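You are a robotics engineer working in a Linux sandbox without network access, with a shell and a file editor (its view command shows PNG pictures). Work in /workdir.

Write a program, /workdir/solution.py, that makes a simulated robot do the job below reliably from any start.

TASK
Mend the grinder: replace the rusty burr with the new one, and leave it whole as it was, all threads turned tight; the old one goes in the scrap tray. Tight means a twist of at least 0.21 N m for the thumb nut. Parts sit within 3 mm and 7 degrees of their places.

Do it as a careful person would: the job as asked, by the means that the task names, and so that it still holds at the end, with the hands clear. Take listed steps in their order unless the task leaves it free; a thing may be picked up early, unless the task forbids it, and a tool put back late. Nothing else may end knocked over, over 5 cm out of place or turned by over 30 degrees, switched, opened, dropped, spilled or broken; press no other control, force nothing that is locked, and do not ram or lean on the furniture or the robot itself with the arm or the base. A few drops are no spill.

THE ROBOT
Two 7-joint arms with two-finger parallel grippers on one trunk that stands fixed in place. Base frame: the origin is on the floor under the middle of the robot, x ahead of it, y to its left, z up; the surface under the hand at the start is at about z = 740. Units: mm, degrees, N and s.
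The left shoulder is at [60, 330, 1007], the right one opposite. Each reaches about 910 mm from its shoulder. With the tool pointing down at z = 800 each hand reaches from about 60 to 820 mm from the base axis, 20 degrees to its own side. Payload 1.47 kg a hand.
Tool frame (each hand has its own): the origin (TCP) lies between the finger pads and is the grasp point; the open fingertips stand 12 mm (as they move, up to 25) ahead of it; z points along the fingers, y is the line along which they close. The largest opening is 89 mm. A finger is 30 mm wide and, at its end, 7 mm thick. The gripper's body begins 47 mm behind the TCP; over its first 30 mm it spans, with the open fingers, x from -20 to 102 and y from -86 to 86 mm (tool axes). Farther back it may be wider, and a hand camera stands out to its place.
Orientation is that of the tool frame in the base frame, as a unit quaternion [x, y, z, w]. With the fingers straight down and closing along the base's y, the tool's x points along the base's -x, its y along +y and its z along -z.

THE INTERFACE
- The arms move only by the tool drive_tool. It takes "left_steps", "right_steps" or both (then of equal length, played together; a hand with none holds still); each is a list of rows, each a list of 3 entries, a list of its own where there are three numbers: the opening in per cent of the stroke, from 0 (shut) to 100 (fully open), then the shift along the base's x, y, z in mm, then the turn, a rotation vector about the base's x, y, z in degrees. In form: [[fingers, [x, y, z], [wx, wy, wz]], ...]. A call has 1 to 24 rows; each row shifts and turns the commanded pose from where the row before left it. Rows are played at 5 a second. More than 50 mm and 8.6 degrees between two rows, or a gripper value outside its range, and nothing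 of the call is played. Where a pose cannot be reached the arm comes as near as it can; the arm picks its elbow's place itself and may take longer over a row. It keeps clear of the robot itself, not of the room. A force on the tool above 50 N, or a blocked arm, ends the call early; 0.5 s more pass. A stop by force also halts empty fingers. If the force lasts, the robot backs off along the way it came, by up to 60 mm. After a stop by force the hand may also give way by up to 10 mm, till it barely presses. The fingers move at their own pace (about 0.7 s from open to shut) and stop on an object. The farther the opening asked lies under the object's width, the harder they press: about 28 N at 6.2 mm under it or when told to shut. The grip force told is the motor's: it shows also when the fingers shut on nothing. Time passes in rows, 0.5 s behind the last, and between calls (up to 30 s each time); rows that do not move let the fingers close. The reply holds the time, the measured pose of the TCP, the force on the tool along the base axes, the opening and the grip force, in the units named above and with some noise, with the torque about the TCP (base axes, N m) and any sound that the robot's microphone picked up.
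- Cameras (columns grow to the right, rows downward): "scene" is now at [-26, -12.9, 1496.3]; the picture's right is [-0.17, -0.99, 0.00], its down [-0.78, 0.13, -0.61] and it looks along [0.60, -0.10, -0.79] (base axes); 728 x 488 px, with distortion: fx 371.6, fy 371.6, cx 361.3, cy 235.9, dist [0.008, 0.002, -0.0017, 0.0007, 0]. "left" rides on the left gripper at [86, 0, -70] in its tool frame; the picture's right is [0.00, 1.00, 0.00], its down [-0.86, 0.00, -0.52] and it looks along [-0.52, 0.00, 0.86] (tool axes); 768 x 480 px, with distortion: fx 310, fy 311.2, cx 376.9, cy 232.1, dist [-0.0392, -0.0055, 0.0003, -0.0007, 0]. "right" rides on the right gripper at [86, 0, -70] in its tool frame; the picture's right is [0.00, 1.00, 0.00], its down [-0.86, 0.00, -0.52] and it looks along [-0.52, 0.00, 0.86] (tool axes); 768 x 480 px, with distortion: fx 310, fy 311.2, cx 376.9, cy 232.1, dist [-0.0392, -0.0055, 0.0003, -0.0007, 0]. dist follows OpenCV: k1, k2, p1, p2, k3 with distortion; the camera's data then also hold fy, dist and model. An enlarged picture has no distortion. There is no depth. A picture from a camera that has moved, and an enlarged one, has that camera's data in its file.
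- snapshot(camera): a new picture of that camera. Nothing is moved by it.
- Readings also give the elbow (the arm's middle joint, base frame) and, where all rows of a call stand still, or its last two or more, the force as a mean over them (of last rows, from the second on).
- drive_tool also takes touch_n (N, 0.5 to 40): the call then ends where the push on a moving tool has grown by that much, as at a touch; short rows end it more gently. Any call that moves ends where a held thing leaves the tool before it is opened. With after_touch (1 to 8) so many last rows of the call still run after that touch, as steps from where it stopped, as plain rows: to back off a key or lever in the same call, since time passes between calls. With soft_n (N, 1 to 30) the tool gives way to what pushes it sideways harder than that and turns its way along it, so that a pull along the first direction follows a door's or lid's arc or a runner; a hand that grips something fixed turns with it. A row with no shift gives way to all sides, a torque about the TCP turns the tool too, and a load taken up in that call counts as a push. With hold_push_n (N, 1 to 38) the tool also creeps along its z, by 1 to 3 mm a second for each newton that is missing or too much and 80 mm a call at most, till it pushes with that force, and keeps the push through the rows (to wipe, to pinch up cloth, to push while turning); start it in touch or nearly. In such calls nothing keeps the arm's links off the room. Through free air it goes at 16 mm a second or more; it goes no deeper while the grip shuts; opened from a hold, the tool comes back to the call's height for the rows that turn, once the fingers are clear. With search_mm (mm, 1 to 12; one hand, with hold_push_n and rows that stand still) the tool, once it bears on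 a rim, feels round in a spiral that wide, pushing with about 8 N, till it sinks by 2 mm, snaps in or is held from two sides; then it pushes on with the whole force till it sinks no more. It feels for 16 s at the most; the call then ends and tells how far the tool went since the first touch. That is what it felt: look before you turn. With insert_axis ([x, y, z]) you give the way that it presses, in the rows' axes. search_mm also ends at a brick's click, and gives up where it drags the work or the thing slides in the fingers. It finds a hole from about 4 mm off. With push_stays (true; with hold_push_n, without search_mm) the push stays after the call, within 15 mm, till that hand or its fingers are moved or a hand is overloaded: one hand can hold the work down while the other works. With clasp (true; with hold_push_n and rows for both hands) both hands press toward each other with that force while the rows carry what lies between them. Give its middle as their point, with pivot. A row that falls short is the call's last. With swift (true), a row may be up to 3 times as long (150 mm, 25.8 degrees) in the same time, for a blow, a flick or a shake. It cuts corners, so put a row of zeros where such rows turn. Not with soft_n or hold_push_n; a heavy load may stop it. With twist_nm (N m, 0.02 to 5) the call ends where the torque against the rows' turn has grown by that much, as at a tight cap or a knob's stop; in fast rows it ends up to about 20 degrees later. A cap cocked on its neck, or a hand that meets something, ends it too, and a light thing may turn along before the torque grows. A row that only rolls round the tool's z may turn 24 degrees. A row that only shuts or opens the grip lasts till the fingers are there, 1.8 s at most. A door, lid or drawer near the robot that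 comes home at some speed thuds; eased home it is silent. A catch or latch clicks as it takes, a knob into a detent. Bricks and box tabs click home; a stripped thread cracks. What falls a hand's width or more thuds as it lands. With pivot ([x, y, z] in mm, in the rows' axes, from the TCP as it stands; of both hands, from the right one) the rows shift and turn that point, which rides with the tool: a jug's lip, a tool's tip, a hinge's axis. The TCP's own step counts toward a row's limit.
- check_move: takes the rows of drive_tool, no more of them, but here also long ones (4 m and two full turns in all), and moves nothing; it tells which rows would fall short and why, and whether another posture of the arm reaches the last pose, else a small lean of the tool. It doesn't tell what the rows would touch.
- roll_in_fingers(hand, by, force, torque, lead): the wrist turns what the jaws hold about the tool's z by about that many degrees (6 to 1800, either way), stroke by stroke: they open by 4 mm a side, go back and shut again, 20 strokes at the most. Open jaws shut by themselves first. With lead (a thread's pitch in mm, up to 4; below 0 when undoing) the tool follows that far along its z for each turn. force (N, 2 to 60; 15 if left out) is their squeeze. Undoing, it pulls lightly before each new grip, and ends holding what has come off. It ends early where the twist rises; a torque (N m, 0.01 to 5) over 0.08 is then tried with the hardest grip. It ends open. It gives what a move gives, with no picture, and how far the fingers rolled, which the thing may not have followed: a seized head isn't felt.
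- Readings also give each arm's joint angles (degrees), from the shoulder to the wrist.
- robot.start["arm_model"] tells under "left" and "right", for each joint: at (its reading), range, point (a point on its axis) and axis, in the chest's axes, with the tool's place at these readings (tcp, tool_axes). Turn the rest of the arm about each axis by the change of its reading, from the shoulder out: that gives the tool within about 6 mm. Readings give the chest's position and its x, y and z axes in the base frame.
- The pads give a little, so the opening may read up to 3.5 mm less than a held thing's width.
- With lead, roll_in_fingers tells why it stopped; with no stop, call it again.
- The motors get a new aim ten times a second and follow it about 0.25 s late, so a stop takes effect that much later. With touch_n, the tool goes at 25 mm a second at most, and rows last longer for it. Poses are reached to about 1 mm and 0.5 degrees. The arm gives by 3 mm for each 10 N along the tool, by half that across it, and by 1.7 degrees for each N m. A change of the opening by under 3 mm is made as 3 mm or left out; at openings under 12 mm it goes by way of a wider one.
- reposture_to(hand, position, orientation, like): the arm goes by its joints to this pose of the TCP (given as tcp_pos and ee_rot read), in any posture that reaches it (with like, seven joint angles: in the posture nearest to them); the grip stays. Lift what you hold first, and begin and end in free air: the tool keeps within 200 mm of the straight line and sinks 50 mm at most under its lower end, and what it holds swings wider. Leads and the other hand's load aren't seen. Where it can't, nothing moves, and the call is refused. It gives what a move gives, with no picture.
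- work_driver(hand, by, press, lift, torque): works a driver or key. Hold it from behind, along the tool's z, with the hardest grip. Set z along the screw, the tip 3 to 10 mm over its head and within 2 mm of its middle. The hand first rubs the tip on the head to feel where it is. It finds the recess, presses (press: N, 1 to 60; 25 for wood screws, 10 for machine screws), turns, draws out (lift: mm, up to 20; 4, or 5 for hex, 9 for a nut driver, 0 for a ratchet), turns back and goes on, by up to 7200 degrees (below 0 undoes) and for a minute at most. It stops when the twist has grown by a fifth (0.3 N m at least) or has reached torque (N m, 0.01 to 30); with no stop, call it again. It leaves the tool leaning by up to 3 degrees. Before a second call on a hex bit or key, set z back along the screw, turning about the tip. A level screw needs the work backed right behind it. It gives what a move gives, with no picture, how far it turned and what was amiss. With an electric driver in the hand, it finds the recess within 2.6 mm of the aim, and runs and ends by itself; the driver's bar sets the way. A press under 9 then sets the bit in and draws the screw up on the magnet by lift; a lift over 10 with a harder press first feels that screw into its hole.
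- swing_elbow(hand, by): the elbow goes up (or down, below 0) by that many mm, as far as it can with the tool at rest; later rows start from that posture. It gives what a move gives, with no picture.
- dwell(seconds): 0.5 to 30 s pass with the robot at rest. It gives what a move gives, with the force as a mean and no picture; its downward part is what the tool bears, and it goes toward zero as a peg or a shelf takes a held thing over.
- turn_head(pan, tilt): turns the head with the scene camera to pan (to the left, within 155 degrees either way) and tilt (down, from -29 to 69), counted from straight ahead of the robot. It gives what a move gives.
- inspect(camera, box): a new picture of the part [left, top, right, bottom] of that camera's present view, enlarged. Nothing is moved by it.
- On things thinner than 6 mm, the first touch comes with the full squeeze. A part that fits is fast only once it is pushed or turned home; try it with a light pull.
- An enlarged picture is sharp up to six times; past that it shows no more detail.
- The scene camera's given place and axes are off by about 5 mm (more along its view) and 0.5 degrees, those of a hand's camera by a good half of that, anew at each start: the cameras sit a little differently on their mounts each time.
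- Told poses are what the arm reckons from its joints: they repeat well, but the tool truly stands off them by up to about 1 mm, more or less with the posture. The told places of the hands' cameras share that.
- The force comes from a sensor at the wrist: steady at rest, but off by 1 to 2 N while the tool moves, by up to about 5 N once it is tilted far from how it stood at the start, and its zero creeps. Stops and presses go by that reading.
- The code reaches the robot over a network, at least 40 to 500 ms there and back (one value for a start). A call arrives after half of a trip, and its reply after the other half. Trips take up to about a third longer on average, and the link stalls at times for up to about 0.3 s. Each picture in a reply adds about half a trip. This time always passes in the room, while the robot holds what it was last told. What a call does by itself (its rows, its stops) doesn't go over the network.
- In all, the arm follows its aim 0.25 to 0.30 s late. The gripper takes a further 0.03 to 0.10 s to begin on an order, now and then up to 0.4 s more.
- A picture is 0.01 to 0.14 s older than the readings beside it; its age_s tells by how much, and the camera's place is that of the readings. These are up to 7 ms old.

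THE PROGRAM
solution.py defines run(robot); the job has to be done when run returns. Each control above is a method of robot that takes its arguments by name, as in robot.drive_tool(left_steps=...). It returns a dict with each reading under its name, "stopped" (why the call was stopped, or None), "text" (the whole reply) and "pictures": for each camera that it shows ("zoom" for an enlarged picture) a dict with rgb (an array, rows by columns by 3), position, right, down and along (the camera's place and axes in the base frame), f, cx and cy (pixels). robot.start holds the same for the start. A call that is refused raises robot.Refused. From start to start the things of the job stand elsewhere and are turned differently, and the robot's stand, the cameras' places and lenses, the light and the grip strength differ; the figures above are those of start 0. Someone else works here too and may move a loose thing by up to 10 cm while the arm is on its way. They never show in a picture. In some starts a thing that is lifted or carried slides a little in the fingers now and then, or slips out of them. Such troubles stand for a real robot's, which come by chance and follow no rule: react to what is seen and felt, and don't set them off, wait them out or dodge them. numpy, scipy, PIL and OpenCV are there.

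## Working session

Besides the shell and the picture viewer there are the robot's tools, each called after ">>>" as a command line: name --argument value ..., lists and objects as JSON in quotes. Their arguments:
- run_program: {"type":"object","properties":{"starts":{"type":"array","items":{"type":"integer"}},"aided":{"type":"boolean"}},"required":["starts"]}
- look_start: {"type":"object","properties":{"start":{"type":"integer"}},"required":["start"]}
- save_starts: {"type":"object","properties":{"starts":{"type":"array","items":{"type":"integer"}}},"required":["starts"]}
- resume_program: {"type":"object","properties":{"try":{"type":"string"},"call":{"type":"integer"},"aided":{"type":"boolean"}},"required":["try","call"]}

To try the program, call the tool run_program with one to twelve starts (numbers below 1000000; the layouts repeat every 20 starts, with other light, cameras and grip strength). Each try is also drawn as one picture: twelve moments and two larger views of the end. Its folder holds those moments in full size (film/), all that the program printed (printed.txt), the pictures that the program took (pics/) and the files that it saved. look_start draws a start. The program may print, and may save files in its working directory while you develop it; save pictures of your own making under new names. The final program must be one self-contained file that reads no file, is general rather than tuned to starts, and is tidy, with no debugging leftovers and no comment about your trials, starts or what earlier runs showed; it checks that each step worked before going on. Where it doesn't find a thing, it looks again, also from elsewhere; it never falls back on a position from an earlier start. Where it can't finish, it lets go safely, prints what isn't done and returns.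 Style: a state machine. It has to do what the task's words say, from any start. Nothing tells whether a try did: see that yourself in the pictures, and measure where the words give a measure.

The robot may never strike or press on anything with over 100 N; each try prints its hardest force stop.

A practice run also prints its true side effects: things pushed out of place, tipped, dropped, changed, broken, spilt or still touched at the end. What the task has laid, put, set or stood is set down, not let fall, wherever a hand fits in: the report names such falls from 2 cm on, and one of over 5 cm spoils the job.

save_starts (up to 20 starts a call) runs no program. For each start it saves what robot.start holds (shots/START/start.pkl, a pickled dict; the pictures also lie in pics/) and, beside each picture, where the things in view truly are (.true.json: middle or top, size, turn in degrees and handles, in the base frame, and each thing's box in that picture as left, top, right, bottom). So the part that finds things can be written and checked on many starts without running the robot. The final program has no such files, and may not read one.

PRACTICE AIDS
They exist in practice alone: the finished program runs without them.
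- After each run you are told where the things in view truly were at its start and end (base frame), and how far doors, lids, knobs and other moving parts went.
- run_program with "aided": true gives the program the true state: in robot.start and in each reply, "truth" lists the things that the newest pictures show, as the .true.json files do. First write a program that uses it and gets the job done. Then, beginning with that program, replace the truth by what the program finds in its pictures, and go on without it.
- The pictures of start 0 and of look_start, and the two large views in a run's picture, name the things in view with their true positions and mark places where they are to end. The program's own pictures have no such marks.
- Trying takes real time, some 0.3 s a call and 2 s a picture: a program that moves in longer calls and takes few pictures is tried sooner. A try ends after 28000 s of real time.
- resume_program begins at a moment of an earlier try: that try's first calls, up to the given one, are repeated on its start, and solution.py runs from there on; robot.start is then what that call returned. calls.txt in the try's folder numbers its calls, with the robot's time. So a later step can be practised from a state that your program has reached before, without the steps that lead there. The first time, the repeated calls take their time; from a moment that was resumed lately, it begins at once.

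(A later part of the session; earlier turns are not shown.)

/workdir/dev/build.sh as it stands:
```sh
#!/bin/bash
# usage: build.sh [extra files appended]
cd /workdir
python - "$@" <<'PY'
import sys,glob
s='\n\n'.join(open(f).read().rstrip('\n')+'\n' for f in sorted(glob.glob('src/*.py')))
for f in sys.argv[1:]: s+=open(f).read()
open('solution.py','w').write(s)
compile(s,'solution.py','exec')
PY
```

```bash
cd /workdir && sed -n 331,620p src/g_job.py; cat dev/hook.py; cat dev/drops.py; cat dev/hop.sh; cat dev/rep.py dev/short.py
```

```text
    def plan_for(self, errand, arms, grasps, source):
        """A plan for the errand, or else for a place on the table from which it can be done."""
        part, bench = self.part, self.bench
        terrain = bench.terrain(2, without=part)
        square = [grasp for grasp in grasps if grasp.square]
        if source and bench.on_shaft(part):
            grasps = square
        places = bench.table_places(part, self.arms)
        choices = [(bench.seats(part), square)] if errand == "shaft" and square else []
        choices += [(bench.tray_places(part), grasps)] if errand == "tray" else []
        choices += [(places, grasps)] + ([(places, list(rough_grasps(part)))] if source else [])
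        for goals, ways in choices:
            plan = first_feasible(plans(source, goals, arms, ways, bench.level), part, source, terrain, self.reaches)
            if plan:
                return plan
        raise Failed(f"there is no way to move the {part.name}")

    def reaches(self, arm, poses):
        """Whether an arm could go through the poses, once the other one is out of its way."""
        if any(pose.near(bump, 6, 10) for pose, bump in product(poses, self.bumps)) and not arm.loaded:
            return False
        self.use(arm)
        return arm.reaches(poses)

    def clasp(self):
        """Grips the part and notes how it lies in the hand."""
        if not self.arm.grip(self.plan.grasp):
            return False
        self.hold = self.arm.pose.inverse() @ self.part.pose
        return True

    def let_go(self):
        arm = self.arm
        self.part.pose = arm.pose @ self.hold
        arm.open(arm.gap + SLACK)
        arm.rise(50)

    def regrip_nut(self, way):
        """Lets go of the nut, winds the wrist back for a stroke that way (+1 undoes) and grips again."""
        arm, nut, bench = self.arm, self.part, self.bench
        width = self.plan.grasp.width
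        arm.open(width + SLACK)
        nut.pose = self.source()
        spin = 135 * arm.side - way * STROKE / 2
        spin += wrap(nut.pose.yaw + 15 - spin, 30)
        tool = Pose(nut.pose.t + (3.5 + fingertip(width)) * Z, attitude(spin))
        rolled = Pose(tool.t, attitude(arm.spin(arm.aim.R)))
        if not arm.aim.near(rolled, 0.5, 0.5):
            arm.glide(rolled, 3, 3)
        arm.glide(tool, degrees=22)
        self.idle_twist = arm.read("torque")[2]
        return self.clasp()

    def turn_nut(self, by, pace, **guards):
        """One stroke that follows the thread; tells whether a guard ended it early."""
        arm, nut = self.arm, self.part
        spin = arm.spin(arm.aim.R)
        stopped = arm.glide(Pose(arm.aim.t + PITCH * by / 360 * Z, attitude(spin + by)), degrees=pace, **guards)
        turned = arm.spin(arm.aim.R) - spin
        height = max(nut.pose.t[2] + PITCH * turned / 360, self.bench.on_axis(nut.seat)[2])
        nut.pose = upright(at_height(nut.pose.t, height), nut.pose.yaw + turned)
        return stopped

    def feel_height(self):
        """Touches the top of the nut with shut fingers, which tells the height of the table."""
        arm, bench = self.arm, self.bench
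        top = Pose(bench.on_axis(STUD_TOP + fingertip(0)), arm.aim.R)
        arm.open(0)
        arm.glide(top.shifted(22 * Z), 15)
        if not arm.glide(top.shifted(-12 * Z), 1.5, touch_n=3):
            raise Failed("the top of the grinder was not felt")
        rise = arm.pose.t[2] - top.t[2]
        arm.rise(30)
        for thing in (bench.grinder, *bench.parts):
            thing.pose = thing.pose and thing.pose.shifted(rise * Z)
        bench.level = bench.grinder.pose.t[2]
        arm.camera.mount.correction = arm.camera.mount.correction.shifted(-rise * arm.camera.full.told.R[:, 2])

    # ------------------------------------------------------------------ looking

    def look(self, points, margin, without=None):
        """A picture by the working hand's camera; its own fingers are among the screens."""
        arm = self.arm
        fingers = (hand_shape(max(round(arm.gap) - 1, 0)), arm.pose)
        return arm.camera.look(points, margin, self.bench.standing(without) + [fingers])

    def sweep(self, thing, view):
        """The pose of a big upright thing anywhere on the table, if it is in the view."""
        bench = self.bench
        cell = 1.2 * thing.shape.spacing
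        half = 40 if thing is bench.leaflet else thing.period / 2
        yaws = np.arange(-half, half, np.degrees(3.5 * cell / thing.shape.radius))
        places = [np.array([x, y, bench.level]) for x, y in product(*(np.arange(*span, 36 * cell) for span in ROOM.T))]
        guesses = [[thing.laid(turn(Z, yaw), place) for yaw in yaws] for place in places
                   if view.inside(view.project(place)) and cv2.pointPolygonTest(bench.outline, place[:2], False) > 0]
        pose, score = match(thing, guesses, [view], 24 * cell, cell, spread_of(20, 2, 0.3, 8), keep=5)
        return upright(at_height(pose.t, bench.level), pose.yaw) if score > thing.sure else None

    def circle_grinder(self):
        """Views of the grinder from three sides, with the hand's camera brought into line by them."""
        bench, arm = self.bench, self.arm
        for first in (15, 40, 65):
            views = []
            for spin, height in ((0, 250), (180, 250), (90, 225)):
                self.travel(Pose(bench.on_axis(height), attitude((first + spin) * arm.side)))
                views.append(self.look(bench.grinder.pose(polygon(85, 140, 12)), 15))
                views[-1].screens = views[-1].screens[-1:]
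            pose, score = calibrate_mount(views, bench.grinder.pose)
            if score > 0.55:
                self.move_grinder(at_height(pose.t, bench.level))
                return views
        raise Failed("the grinder isn't where it was seen")

    def read_stack(self, views):
        """Finds how the crank and the nut are turned; the shaft and the burr go with the crank."""
        bench = self.bench
        for part in (bench.crank, bench.nut):
            guesses = [[upright(bench.on_axis(part.seat), yaw) for yaw in range(0, part.period, 3)]]
            pose, score = match(part, guesses, views, 1.5, 1.2, spread_of(1, 1, 0.3, 3))
            if score < 0.25:
                raise Failed(f"the {part.name} was not seen on the grinder")
            part.pose = upright(bench.on_axis(part.seat), pose.yaw)
        bench.crank_yaw = bench.crank.pose.yaw
        bench.rusty.pose = upright(bench.on_axis(bench.rusty.seat), bench.crank_yaw)

    def refine_camera(self, views, rise):
        """Fits the camera's mount and the whole grinder to the views together."""
        bench, whole = self.bench, Shape(1.5)
        origin = Pose(bench.grinder.pose.t)
        whole.add(HOPPER, Pose())
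        for part in (bench.rusty, bench.crank, bench.nut):
            whole.add(part.shape, origin.inverse() @ part.pose)
        pose, _ = fit(whole, origin, views, spread_of(3, rise, 0.01, 1), (2, 1.5, 1, 0.8, 0.6, 0.5, 0.4, 0.4),
                      self.arm.camera.mount)
        self.move_grinder(pose.t)

    def move_grinder(self, to):
        """Corrects the grinder's place, and with it the places of the parts on its shaft."""
        bench = self.bench
        shift = to - bench.grinder.pose.t
        for thing in [part for part in bench.parts if part.pose and bench.on_shaft(part)] + [bench.grinder]:
            thing.pose = thing.pose.shifted(shift)

    def sight_hopper(self, view):
        """Trims the grinder's place to what this arm's camera sees from here."""
        grinder = self.bench.grinder.pose
        self.move_grinder(grinder.t + hopper_offset(view, grinder))

    def sight_tray(self, view):
        """Takes the tray's place from a view; tells whether it shows there."""
        bench = self.bench
        pose = Chart(view, bench.level + 16).patch(bench.tray.paint, TRAY_INSIDE + 3)
        bench.tray.pose = pose and at_level(pose, bench.level)
        return bool(pose)

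    def confirm(self):
        """Looks at the part where it should be; updates its pose, or forgets it if it isn't there."""
        part, bench = self.part, self.bench
        points = part.pose(part.shape.sparse)
        if bench.on_shaft(part):
            view = self.look(np.vstack([points, bench.grinder.pose(HOPPER.points)]), 6, without=part)
            self.sight_hopper(view)
            guesses = [[self.source() @ Pose(dz * Z, turn(Y, sag)) for dz in (0, -2, 2, -4, 4, -7, 7)] for sag in (0, 3)]
            pose, score = match(part, guesses, [view], 0.5, 0.8, spread_of(0.3, 3, 2, 4), keep=4)
        else:
            view = self.look(points, 14, without=part)
            half = 9 if part is bench.crank else part.period / 2
            pose, score = match(part, [part.turned(np.arange(-half, half, 3.75))], [view], 8, 0.8,
                                spread_of(3, 0.5, 2, 6), keep=4)
        if score > (part.likely if bench.adrift(part) else part.sure):
            part.pose = pose
        else:
            part.lose(part.middle)
        return bool(part.pose)

    def measure_hold(self, with_hopper=False):
        """Looks at how the part lies in the fingers; tells whether that could be seen."""
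        arm, part, bench = self.arm, self.part, self.bench
        part.pose = arm.pose @ self.hold
        points = part.pose(part.shape.sparse)
        view = self.look(np.vstack([points, bench.grinder.pose(HOPPER.points)]) if with_hopper else points, 8, part)
        grip, pivot = arm.pose(15 * Z), np.radians(arm.pose.R[:, 1])
        guesses = [pose.nudged(np.r_[0, 0, 0, pitch * pivot], grip)
                   for pose in part.turned((0, -4, 4, -8, 8)) for pitch in (0, -5, 5, -12, 12)]
        pose, score = match(part, [guesses], [view], 4, 0.8, spread_of(3, 3, 5, 5), keep=4)
        if score < part.sure + 0.1:
            guesses = [[part.pose.shifted(slide * arm.pose.axis).nudged(np.r_[0, 0, 0, pitch * pivot], grip)
                        for pitch in range(0, 360, 10)] for slide in (0, 7, 14, 21)]
            wide = self.look([grip], 10 + 2 * part.shape.radius, part)
            slid = match(part, guesses, [wide], 15, 1.3, spread_of(4, 6, 8, 8), keep=8)
            pose, score = slid if slid[1] > score + 0.05 else (pose, score)
        if score > 0.85 * part.sure:
            part.pose, self.hold = pose, arm.pose.inverse() @ pose
        if with_hopper:
            view.screens.append((part.shape, part.pose))
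            self.sight_hopper(view)
        return score > 0.85 * part.sure

    def tray_moved(self):
        """Looks at the tray from over it; tells whether it stands elsewhere than was thought."""
        tray = self.bench.tray
        before = tray.pose
        self.part.pose = self.arm.pose @ self.hold
        if not self.sight_tray(self.look(before(tray.shape.sparse), 100, without=tray)):
            self.errand = "table"
        return not tray.pose or apart(tray.pose.t, before.t) > 10

    def outlooks(self):
        """Wide views of the table, one after the other from ever farther away."""
        bench = self.bench
        if self.arm.pose.distance(self.arm.rest)[0] > 50:
            yield self.look(at_height(self.arm.pose.t, bench.level) + polygon(200, 0, 8), 0)
            self.withdraw()
        yield self.head.look(polygon(400, bench.level, 12) + at_height(WORKPLACE, 0), 0, bench.standing())
        for arm in self.arms:
            for out, spin in ((90, 250), (90, 180), (260, 20), (420, 20)):
                place = bench.on_axis(330) + [-out / 4, out * arm.side, 0]
                if self.reaches(arm, [Pose(place, attitude(spin * arm.side))]):
                    self.travel(Pose(place, attitude(spin * arm.side)))
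                    yield self.look(at_height(place, bench.level) + polygon(260, 0, 8), 0)

    def viewpoints(self, target, height, apart_by=80):
        """Arms and tool poses over a point, those first from which the camera sees most round it."""
        bench, options = self.bench, []
        around = target + polygon(25, 0, 8)
        terrain = bench.terrain(24)
        for arm, spin in product(self.arms, range(15, 270, 20)):
            tool = Pose(target + height * Z, attitude(spin * arm.side))
            lift = max(12 - terrain.room(tool(hand_cloud(60))), 0)
            tool = tool.shifted(lift * Z)
            eye = tool(arm.camera.from_carrier.inverse().t)
            hidden = np.any([shape.hides(pose.inverse()(around), pose.inverse()(eye))
                             for shape, pose in bench.standing()], axis=0).mean()
            cost = strain(arm, tool.t[None], tool.R[None])[0] + 8 * hidden + lift / 60
            options.append((cost + 0.5 * (arm is not self.arm), arm, tool))
        taken = []
        for cost, arm, tool in sorted(options, key=lambda option: option[0]):
            fresh = all(angle_between(tool.R[:, 0], other.R[:, 0]) > apart_by for other in taken)
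            if np.isfinite(cost) and fresh and self.reaches(arm, [tool]):
                taken.append(tool)
                self.travel(tool)
                yield

    def examine(self, place, anyhow):
        """Looks closely at a place for the part; from more sides while it is unclear how it lies.

        With anyhow it may also lean on something.
        """
        part, views, sightings, weights = self.part, [], [], 0
        pose, score = None, 0.0
        for _ in islice(self.viewpoints(place + 15 * Z, 75 + part.shape.radius), 3):
            view = self.look([place + 15 * Z], part.shape.radius + 45)
            found = [match(part, [part.lyings(rest, place)], [view], 15 + 0.7 * part.shape.radius, 1.3,
                           spread_of(4, 0.7, 2, 8)) for rest in part.rests]
            found = [(pose, score if pose and self.bench.may_lie(part, pose) else 0.0) for pose, score in found]
            views.append(view)
            sightings.append(found)
            weights = weights + np.array([evidence(part, pose, score, view) for pose, score in found])
            second, first = np.argsort(weights)[-2:]
            pose, score = best_of(found[first] for found in sightings)
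            clear = score > part.sure + 0.1 and weights[first] > 1.5 * weights[second]
            if clear or best_of(found)[1] < (0.1 if anyhow else part.likely):
                break
        if anyhow and len(views) > 1 and score < part.sure + 0.1:
            pose, score = best_of([(pose, score), match_tumbled(part, place + polygon(18, 4, 4), views)])
        part.pose = pose if score > part.sure else None
        return bool(part.pose)

    def search_hopper(self):
        """Looks from three sides for the part on the shaft or lying anyhow in or under the hopper."""
        part, bench = self.part, self.bench
        centre = bench.on_axis(HOPPER_TOP + 15)
        views = [self.look([centre], 60 + part.shape.radius) for _ in islice(self.viewpoints(centre + 45 * Z, 95), 3)]
        for view in views:
            view.told = view.told @ Pose(hopper_offset(view, bench.grinder.pose))
        threaded = [[upright(bench.on_axis(height), bench.crank_yaw + yaw) for height in np.arange(part.seat, STUD_TOP, 3)
                     for yaw in np.arange(0, part.period, np.degrees(3.5 / part.shape.radius))]]
        pose, score = match(part, threaded, views, 1, 1.3, spread_of(1, 3, 3, 5))
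        if score < part.sure:
            places = [polygon(max(26, 0.9 * part.shape.radius), HOPPER_TOP - 10, 8)]
            places += [square(96, HOUSING_TOP)] if part is bench.nut else []
            pose, score = best_of([(pose, score), match_tumbled(part, bench.grinder.pose(np.vstack(places)), views)])
        part.pose = pose if score > part.likely else None
        return bool(part.pose)


def run(robot):
    Job(robot).run()


# ======================================================================= DEV HOOK (not part of the final program)
import time as _time, pickle as _pickle, sys as _sys, traceback as _tb
_jf=open('joints.txt','w'); _logf=open('log.txt','w'); _print=print
def print(*a):
    _print(*a,file=_logf,flush=True)
    if not str(a[0]).startswith(' ') and not str(a[0]).split(' ')[0].isupper(): _print(*a)
class _Dev: state=None; n=0; job=None; truth={}; k=0; cases=[]; t0=_time.process_time()
_NAMES={'new burr':'burr','crank':'grinder crank'}
def _fmt(p): return 'None' if p is None else '[%.1f %.1f %.1f yaw %.1f tilt %.1f]'%(*p.t,p.yaw,p.tilt)
def _truth(thing):
    t=_Dev.truth.get(_NAMES.get(thing.name,thing.name))
    return '' if not t else ' TRUE %s yaw %s tilt %s'%(t['centre'],t['yaw'],t['tilt'])
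class _Robot:
    def __init__(s,r): s._r=r; s.start=r.start; s.Refused=r.Refused
    def __getattr__(s,name):
        f=getattr(s._r,name)
        def g(**k):
            if name=='drive_tool' and _SABOTAGE: k=_SABOTAGE(k)
            r=f(**k); _Dev.n+=1
            for t in r.get('truth',[]):
                if 'centre' in t: _Dev.truth[t['name']]=t
            if name in('drive_tool','reposture_to','swing_elbow'):
                h=k.get('hand') or ('left' if 'left_steps' in k else 'right'); a=_Dev.job.arms[h=='right']
                _jf.write('%d %s %s %s %s spin %.0f J %s el %s\n'%(_Dev.n,name[:4],_Dev.state,h,np.round(r[h+'_tcp_pos']),a.spin(Rotation.from_quat(r[h+'_ee_rot']).as_matrix()),np.round(r[h+'_joint angles']).astype(int).tolist(),np.round(r[h+'_elbow']).astype(int).tolist())); _jf.flush()
            ex=[l for l in r['text'].split('\n') if l.startswith('heard')]
            if ex: print('   #%d SOUND'%_Dev.n,ex)
            if name=='check_move' and 'short' in r['text']: print('   #%d'%_Dev.n,r['text'][:170])
            if 'search_mm' in k: print('   #%d SEARCH'%_Dev.n,r['stopped'],'|',[l for l in r['text'].split('\n') if not l.startswith(('left_','right_','chest','head','truth'))][:4])
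            if name=='drive_tool' and (r['stopped'] or _VERBOSE or 'search_mm' in k or _Dev.state=='tighten'):
                h='left' if 'left_steps' in k else 'right'
                print('   #%d %s'%(_Dev.n,(r['stopped'] or '')[:45]),len(k[h+'_steps']),r[h+'_tcp_pos'],'F',r[h+'_ft_force'],'T',r[h+'_torque'],'gap',r[h+'_finger_gap'],'J7',r[h+'_joint angles'][6])
            return r
        return g
_ON_STATE=lambda n:None; _SABOTAGE=None; _VERBOSE=False
def _save(name,views,items,text):
    ims=[]
    for v in views[:3]:
        im=np.ascontiguousarray(v.rgb[:,:,::-1])
        for sh,p in items:
            if p is not None:
                for q in v.edges(sh,p)[1][::2]: cv2.circle(im,(int(q[0]*8),int(q[1]*8)),8,(255,0,255),-1,cv2.LINE_AA,3)
        cv2.putText(im,text,(5,22),0,0.65,(0,255,255),2); ims.append(cv2.resize(im,(768,480)))
    cv2.imwrite('m%03d_%s.jpg'%(_Dev.k,name),np.hstack(ims),[1,80]); _Dev.k+=1
_match=match
def match(thing,guesses,views,radius,cell,spread,keep=3):
    t=_time.process_time(); who=_sys._getframe(1).f_code.co_name
    pose,score=_match(thing,guesses,views,radius,cell,spread,keep)
    extra=''
    if pose is not None: extra=' mid %s colour %.2f'%(pose(thing.shape.middle).round(1),colour_match(thing,pose,views))
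    print('   m%03d #%d %s %s %.2f %s%s%s (%.1fs)'%(_Dev.k,_Dev.n,who,thing.name,score,_fmt(pose),extra,_truth(thing),_time.process_time()-t))
    _Dev.cases.append(dict(k=_Dev.k,who=who,thing=thing.name,pose=pose and (pose.t,pose.R),score=score,first=(guesses[0][0].t,guesses[0][0].R) if guesses else None,
        truth=dict(_Dev.truth),bench=_bench(),views=[dict(f=v.f,c=v.centre,told=(v.told.t,v.told.R),corr=(v.mount.correction.t,v.mount.correction.R),n=v._n,hand=v._hand) for v in views]))
    _save(who,views,[(thing.shape,pose)],'%d %s %s %.2f'%(_Dev.k,who,thing.name,score))
    return pose,score
def _bench():
    b=_Dev.job.bench
    return {t.name:t.pose and (t.pose.t,t.pose.R) for t in (b.grinder,b.tray,b.leaflet,*b.parts)}
_look=Camera.look
def _look2(self,*a):
    v=_look(self,*a); v._n=_Dev.n; arm=_Dev.job.arm; v._hand=None if self.name=='scene' else (arm.gap,arm.pose.t,arm.pose.R); return v
Camera.look=_look2
def _wrap(name):
    f=getattr(Job,name)
    def g(self):
        _Dev.state=name; _ON_STATE(name); _ON_STATE0(self,name)
        print('%s #%d t=%.0f cpu=%.0f %s %s %s'%(name.upper(),_Dev.n,self.arm.readings['time'],_time.process_time()-_Dev.t0,self.arm.name,self.part and self.part.name,self.errand))
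        return f(self)
    setattr(Job,name,g)
for _n in 'survey calibrate find take unscrew lift carry set_down mount screw tighten check recover back_off give_up finish'.split(): _wrap(_n)
_plan=Job.plan_for
def _plan2(self,errand,arms,grasps,source):
    t=_time.process_time(); p=_plan(self,errand,arms,grasps,source); a=p.arm
    d=lambda P:'%s spin %.0f lean %.0f'%(P.t.round(0),a.spin(P.R),180-P.tilt)
    print('   plan',a.name,'from',d(source@p.grasp.tool) if source else '-','to',d(p.goal@p.grasp.tool),'goal',_fmt(p.goal),'cost %.1f'%p.grasp.cost,'(%.1fs)'%(_time.process_time()-t)); return p
Job.plan_for=_plan2
_ref=Job.refine_camera
def _ref2(self,views,rise):
    _ref(self,views,rise); c=self.arm.camera.mount.correction; b=self.bench
    print('   camera',self.arm.name,c.t.round(2),rotvec(c.R).round(2),'grinder',b.grinder.pose.t.round(2),'hopper %.2f'%agreement(HOPPER,b.grinder.pose,views))
    _save('calib',views,[(HOPPER,b.grinder.pose)]+[(p.shape,p.pose) for p in b.parts],'calib')
Job.refine_camera=_ref2
_sh=Job.sight_hopper
def _sh2(self,view):
    a=self.bench.grinder.pose.t; _sh(self,view); print('   hopper trim',(self.bench.grinder.pose.t-a).round(2))
Job.sight_hopper=_sh2
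_strays=Chart.strays
def _strays2(self,paint,outline,least):
    v=self.view
    _Dev.cases.append(dict(k=_Dev.k,who='strays',thing=_Dev.job.part.name,pose=None,score=0,outline=outline,truth=dict(_Dev.truth),bench=_bench(),
        views=[dict(f=v.f,c=v.centre,told=(v.told.t,v.told.R),corr=(v.mount.correction.t,v.mount.correction.R),n=v._n,hand=v._hand)]))
    L=list(_strays(self,paint,outline,least)); print('   strays #%d'%_Dev.n,'hand' if v._hand else 'head',[p[:2].round().tolist() for p in L],_truth(_Dev.job.part)); return L
Chart.strays=_strays2
_RESUME=None
def run(robot):
    r=_Robot(robot)
    if _RESUME:
        st=_pickle.loads(_RESUME); now=robot.start; r.start=dict(st['start'])
        r.start['pictures']={k:dict(p,rgb=np.zeros(p['rgb'],np.uint8)) for k,p in r.start['pictures'].items()}
    _Dev.start0={k:v for k,v in r.start.items() if k not in('truth','text')}
    _Dev.start0['pictures']={k:dict(p,rgb=np.shape(p['rgb'])) for k,p in r.start['pictures'].items()}
    job=_Dev.job=Job(r)
    if _RESUME:
        b=job.bench; P=lambda p:p and Pose(*p)
        job.arm.readings.update(robot.dwell(seconds=0.5)); _Dev.n=st['n']+1
        for t in (b.grinder,b.tray,b.leaflet,*b.parts): t.pose=P(st['poses'][t.name])
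        for p,l in zip(b.parts,st['lost']): p.lost_at=l
        b.level,b.outline,b.crank_yaw=st['level'],st['outline'],st['crank_yaw']
        for c,k in zip([job.head]+[a.camera for a in job.arms],st['corr']): c.mount.correction=P(k)
        for a,(aim,o,l) in zip(job.arms,st['aims']): a.aim,a.opening,a.loaded=P(aim),o,l
        job.arm=job.arms[st['arm']]; job.part={p.name:p for p in b.parts}.get(st['part']); job.errand=st['errand']; job.hold=P(st['hold'])
        job.tight,job.nut_stuck,job.moves=st['tight'],st['nut_stuck'],1
        job.survey=getattr(job,st['state'])
    try: _Dev.job.run()
    except Exception: print(_tb.format_exc())
    finally: _pickle.dump(_Dev.cases,open('cases.pkl','wb'))
def _dump_state(job,name):
    b=job.bench; P=lambda p:p and (p.t,p.R)
    cams=[job.head]+[a.camera for a in job.arms]
    st=dict(state=name,n=_Dev.n,poses=_bench(),level=b.level,outline=b.outline,crank_yaw=b.crank_yaw,lost=[p.lost_at for p in b.parts],
        corr=[P(c.mount.correction) for c in cams],arm=job.arms.index(job.arm),part=job.part and job.part.name,errand=job.errand,hold=P(job.hold),
        tight=job.tight,nut_stuck=job.nut_stuck,aims=[(P(a.aim),a.opening,a.loaded) for a in job.arms],start=_Dev.start0)
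    _pickle.dump(st,open('state_%d_%s.pkl'%(_Dev.n,name),'wb'))
_ON_STATE0=lambda job,name: name in('find','take') and _dump_state(job,name)
_rng=np.random.default_rng(int(_time.time()))
_Dev.left=None; _Dev.drops=0
_P={'thumb nut':0.5,'crank':0.5,'rusty burr':0.5,'new burr':0.5}; _MAXDROPS=4
def _where(job):  # distance along the loaded path
    return _rng.uniform(10,330)
def _ON_STATE(n):
    if n=='lift':
        _Dev.left=_where(_Dev.job) if _Dev.drops<_MAXDROPS and _rng.random()<_P[_Dev.job.part.name] else None
def _SABOTAGE(k):
    arm=_Dev.job.arm; key=arm.name+'_steps'
    if _Dev.left is None or not arm.loaded or _Dev.state not in('lift','carry') or key not in k: return k
    rows=k[key]
    for i,r in enumerate(rows):
        _Dev.left-=np.linalg.norm(r[1])
        if _Dev.left<0 and i<19:
            o=min(100,100*(arm.gap+16)/FULL_GAP); z=[0,0,0]
            _Dev.left=None; _Dev.drops+=1
            print('   DROP',_Dev.job.part.name,'at',(arm.aim.t+np.sum([q[1] for q in rows[:i+1]],axis=0)).round())
            _Dev.job.robot._r.drive_tool(**{key:rows[:i]+[[o,r[1],r[2]],[o,z,z],[o,z,z]]})
            _Dev.job.robot._r.drive_tool(**{key:[[o,[0,0,20],z],[o,z,z]]})
            return {key:[[0,z,z]]}
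    return k
#!/bin/bash
cd /workdir; sed "s/__TARGETS__/$1/" dev/hopdrops.py > /tmp/hd.py; dev/build.sh dev/hook.py /tmp/hd.py
"""compact digest of a run: python dev/rep.py RUN [from [to]]"""
import sys,re,subprocess
L=subprocess.run(['python','/workdir/dev/short.py']+sys.argv[1:],capture_output=True,text=True).stdout.split('\n')
out=[];short=0
for l in L:
    if not l or re.search(r'hopper_offset|hopper trim|calibrate_mount|^camera|^#\d+ stop \d+ \(\w+\) |^#\d+  \d|^(CHECK|LIFT|CARRY|SET_DOWN|CALIBRATE|SURVEY|UNSCREW) |read_stack',l): continue
    if 'fall short' in l:
        short+=1
        if short<=1: out.append(l[:120])
        continue
    if short>1: out.append('(+%d short)'%(short-1))
    short=0
    m=re.match(r'm\d+ #\d+ (\w+) ([a-z ]+) (\d\.\d\d)',l)
    if m and m.group(1)=='examine' and float(m.group(3))<0.4: continue
    if m and m.group(1) in('confirm','measure_hold','sweep') and float(m.group(3))>0.6: continue
    out.append(l[:150])
print('\n'.join(out))
import sys,re,os
d='/workdir/runs/'+sys.argv[1]
f=d+'/log.txt' if os.path.exists(d+'/log.txt') else d+'/printed.txt'
L=open(f).read().split('\n')
a=int(sys.argv[2]) if len(sys.argv)>2 else 0; b=int(sys.argv[3]) if len(sys.argv)>3 else 10**9
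n=0
for l in L:
    m=re.search(r'#(\d+)',l)
    if m: n=int(m.group(1))
    if not a<=n<=b: continue
    l=re.sub(r' mid \[[^\]]*\]','',l); l=l.replace(' colour 1.00','').replace('.0,',',').replace('.0]',']').replace('stopped in row','stop').replace(' hand): the force on th',')')
    l=re.sub(r' \(\d+\.\ds\)$','',l); l=re.sub(r' cpu=\d+','',l)
    print(l.strip()[:170])
```

```bash
cd /workdir && dev/build.sh dev/hook.py && cp -r src /tmp/src_bak_ctx5 && cat dev/hopdrops.py
```

```text
_rng=np.random.default_rng(int(_time.time()*1000)%2**32)
_Dev.drops=0; _MAXDROPS=3
_TARGETS=__TARGETS__
_target=_TARGETS[_rng.integers(len(_TARGETS))]
_carry=Job.carry
def _carry2(self):
    part,arm,b=self.part,self.arm,self.bench
    pose=arm.pose@self.hold
    late=_target.endswith('2'); name=_target.rstrip('2')
    if part.name==name and late==bool(b.seated(b.new)) and pose.tilt<8 and arm.pose.tilt>170:
        if _Dev.drops>=_MAXDROPS: raise SystemError('enough drops')
        _Dev.drops+=1
        off=_rng.uniform(3,45)*bearing(_rng.uniform(70,290))
        goal=Pose(b.on_axis(STUD_TOP+12)+off,pose.R)
        if apart(pose.t,b.on_axis(0))>30: goal=Pose(goal.t,self.plan.goal.R)
        part.pose=pose
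        self.travel(goal@self.hold.inverse())
        print('   DROP',part.name,'off',off.round())
        key=arm.name+'_steps'; z=[0,0,0]; o=min(100,100*(arm.gap+12)/FULL_GAP)
        self.robot._r.drive_tool(**{key:[[o,z,z]]*3}); self.robot._r.drive_tool(**{key:[[o,[0,0,25],z],[o,z,z]]})
        arm.play([[0,z,z]])
    return _carry(self)
Job.carry=_carry2
```

>>> run_program --starts '[15,17,18,19,28,29,30,31]' --aided true

```text
start 15: the program ran to its end; ended at 490 s after 263 calls; force stops 0; side effects: none; picture: runs/028_start15/film.png
truly, at the start (base frame, mm): burr middle [422.0, 19.0, 768.0], turned -28.0 degrees; grinder crank middle [570.0, 2.0, 897.0], turned -90.0 degrees; thumb nut middle [570.0, 40.0, 903.0], turned -90.0 degrees; rusty burr middle [570.0, 40.0, 848.0], turned -90.0 degrees; scrap top [547.0, -199.0, 744.0], turned -123.0 degrees
truly, at the end (base frame, mm): burr middle [570.0, 40.0, 848.0], turned 1.0 degrees; grinder crank middle [570.0, 3.0, 897.0], turned -91.0 degrees; thumb nut middle [570.0, 40.0, 903.0], turned 126.0 degrees; rusty burr middle [551.0, -202.0, 772.0], turned -90.0 degrees; scrap top [547.0, -199.0, 744.0], turned -123.0 degrees; scrap tray middle [547.0, -199.0, 751.0], turned -123.0 degrees
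The grinder is mended.

start 17: the program ran to its end; ended at 504 s after 269 calls; force stops 0; side effects: none; picture: runs/028_start17/film.png
truly, at the start (base frame, mm): burr middle [549.0, 224.0, 768.0], turned -89.0 degrees; grinder crank middle [570.0, 2.0, 897.0], turned -90.0 degrees; thumb nut middle [570.0, 40.0, 903.0], turned -90.0 degrees; rusty burr middle [570.0, 40.0, 848.0], turned -90.0 degrees; scrap top [632.0, -228.0, 744.0], turned -105.0 degrees
truly, at the end (base frame, mm): burr middle [570.0, 39.0, 848.0], turned -90.0 degrees; grinder crank middle [570.0, 3.0, 897.0], turned -91.0 degrees; thumb nut middle [570.0, 40.0, 903.0], turned 9.0 degrees; rusty burr middle [631.0, -225.0, 772.0], turned -89.0 degrees; scrap top [632.0, -228.0, 744.0], turned -105.0 degrees
The grinder is mended.

start 18: the program ran to its end; ended at 1247 s after 961 calls; force stops 0; side effects: none; picture: runs/028_start18/film.png
truly, at the start (base frame, mm): burr middle [621.0, 328.0, 768.0], turned 22.0 degrees; grinder crank middle [570.0, 52.0, 897.0], turned -90.0 degrees; thumb nut middle [570.0, 90.0, 903.0], turned -90.0 degrees; rusty burr middle [570.0, 90.0, 848.0], turned -90.0 degrees; scrap top [611.0, -83.0, 744.0], turned -86.0 degrees
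truly, at the end (base frame, mm): 
The thumb nut slipped out of the fingers.
The crank slipped out of the fingers.
The thumb nut slipped out of the fingers.
The thumb nut slipped out of the fingers.
The thumb nut slipped out of the fingers.
The thumb nut slipped out of the fingers.
Giving up: too many tries.
Not done: the thumb nut on and tight.

start 19: the program ran to its end; ended at 619 s after 270 calls; force stops 0; side effects: none; picture: runs/028_start19/film.png
truly, at the start (base frame, mm): burr middle [465.0, 49.0, 768.0], turned 6.0 degrees; grinder crank middle [570.0, -98.0, 897.0], turned -90.0 degrees; thumb nut middle [570.0, -60.0, 903.0], turned -90.0 degrees; rusty burr middle [570.0, -60.0, 848.0], turned -90.0 degrees; scrap top [501.0, -217.0, 744.0], turned -100.0 degrees; scrap tray middle [501.0, -217.0, 751.0], turned -100.0 degrees
truly, at the end (base frame, mm): burr middle [570.0, -60.0, 848.0], turned 0.0 degrees; grinder crank middle [569.0, -97.0, 897.0], turned -91.0 degrees; thumb nut middle [570.0, -60.0, 903.0], turned 125.0 degrees; rusty burr middle [503.0, -220.0, 772.0], turned -90.0 degrees; scrap top [501.0, -217.0, 744.0], turned -100.0 degrees; scrap tray middle [501.0, -217.0, 751.0], turned -100.0 degrees
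The grinder is mended.

start 28: the program ran to its end; ended at 454 s after 265 calls; force stops 0; side effects: none; picture: runs/028_start28/film.png
truly, at the start (base frame, mm): burr middle [613.0, 146.0, 768.0], turned 47.0 degrees; grinder crank middle [570.0, -48.0, 897.0], turned -90.0 degrees; thumb nut middle [570.0, -10.0, 903.0], turned -90.0 degrees; rusty burr middle [570.0, -10.0, 848.0], turned -90.0 degrees; scrap top [481.0, -190.0, 744.0], turned -103.0 degrees; scrap tray middle [481.0, -190.0, 751.0], turned -103.0 degrees
truly, at the end (base frame, mm): burr middle [570.0, -11.0, 848.0], turned 90.0 degrees; grinder crank middle [570.0, -47.0, 897.0], turned -91.0 degrees; thumb nut middle [570.0, -10.0, 903.0], turned 8.0 degrees; rusty burr middle [482.0, -188.0, 772.0], turned -90.0 degrees; scrap top [482.0, -190.0, 744.0], turned -103.0 degrees; scrap tray middle [482.0, -190.0, 751.0], turned -103.0 degrees
The grinder is mended.

start 29: the program ran to its end; ended at 494 s after 275 calls; force stops 0; side effects: none; picture: runs/028_start29/film.png
truly, at the start (base frame, mm): burr middle [521.0, 151.0, 768.0], turned -123.0 degrees; grinder crank middle [570.0, -98.0, 897.0], turned -90.0 degrees; thumb nut middle [570.0, -60.0, 903.0], turned -90.0 degrees; rusty burr middle [570.0, -60.0, 848.0], turned -90.0 degrees; scrap top [558.0, -234.0, 744.0], turned -72.0 degrees; scrap tray middle [558.0, -234.0, 751.0], turned -72.0 degrees
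truly, at the end (base frame, mm): burr middle [570.0, -60.0, 848.0], turned -90.0 degrees; grinder crank middle [570.0, -97.0, 897.0], turned -91.0 degrees; thumb nut middle [570.0, -60.0, 903.0], turned -112.0 degrees; rusty burr middle [563.0, -233.0, 772.0], turned -90.0 degrees; scrap top [558.0, -234.0, 744.0], turned -72.0 degrees; scrap tray middle [558.0, -234.0, 751.0], turned -72.0 degrees
The crank slipped out of the fingers.
The grinder is mended.

start 30: the program ran to its end; ended at 596 s after 298 calls; force stops 0; side effects: none; picture: runs/028_start30/film.png
truly, at the start (base frame, mm): burr middle [594.0, 90.0, 768.0], turned -133.0 degrees; grinder crank middle [570.0, -98.0, 897.0], turned -90.0 degrees; thumb nut middle [570.0, -60.0, 903.0], turned -90.0 degrees; rusty burr middle [570.0, -60.0, 848.0], turned -90.0 degrees; scrap top [498.0, -318.0, 744.0], turned -103.0 degrees; scrap tray middle [498.0, -318.0, 751.0], turned -103.0 degrees
truly, at the end (base frame, mm): burr middle [570.0, -60.0, 848.0], turned -90.0 degrees; grinder crank middle [570.0, -97.0, 897.0], turned -91.0 degrees; thumb nut middle [570.0, -60.0, 903.0], turned 115.0 degrees; rusty burr middle [497.0, -314.0, 772.0], turned -90.0 degrees; scrap top [498.0, -318.0, 744.0], turned -103.0 degrees; scrap tray middle [498.0, -318.0, 751.0], turned -103.0 degrees
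The new burr slipped out of the fingers.
The grinder is mended.

start 31: the program ran to its end; ended at 468 s after 260 calls; force stops 0; side effects: none; picture: runs/028_start31/film.png
truly, at the start (base frame, mm): burr middle [528.0, 78.0, 768.0], turned -138.0 degrees; grinder crank middle [570.0, -98.0, 897.0], turned -90.0 degrees; thumb nut middle [570.0, -60.0, 903.0], turned -90.0 degrees; rusty burr middle [570.0, -60.0, 848.0], turned -90.0 degrees; scrap top [568.0, -288.0, 744.0], turned -106.0 degrees; scrap tray middle [568.0, -288.0, 751.0], turned -106.0 degrees
truly, at the end (base frame, mm): burr middle [570.0, -60.0, 848.0], turned 180.0 degrees; grinder crank middle [569.0, -97.0, 897.0], turned -91.0 degrees; thumb nut middle [570.0, -60.0, 903.0], turned 128.0 degrees; rusty burr middle [566.0, -289.0, 772.0], turned -90.0 degrees; scrap top [568.0, -288.0, 744.0], turned -106.0 degrees; scrap tray middle [568.0, -288.0, 751.0], turned -106.0 degrees
The grinder is mended.
```

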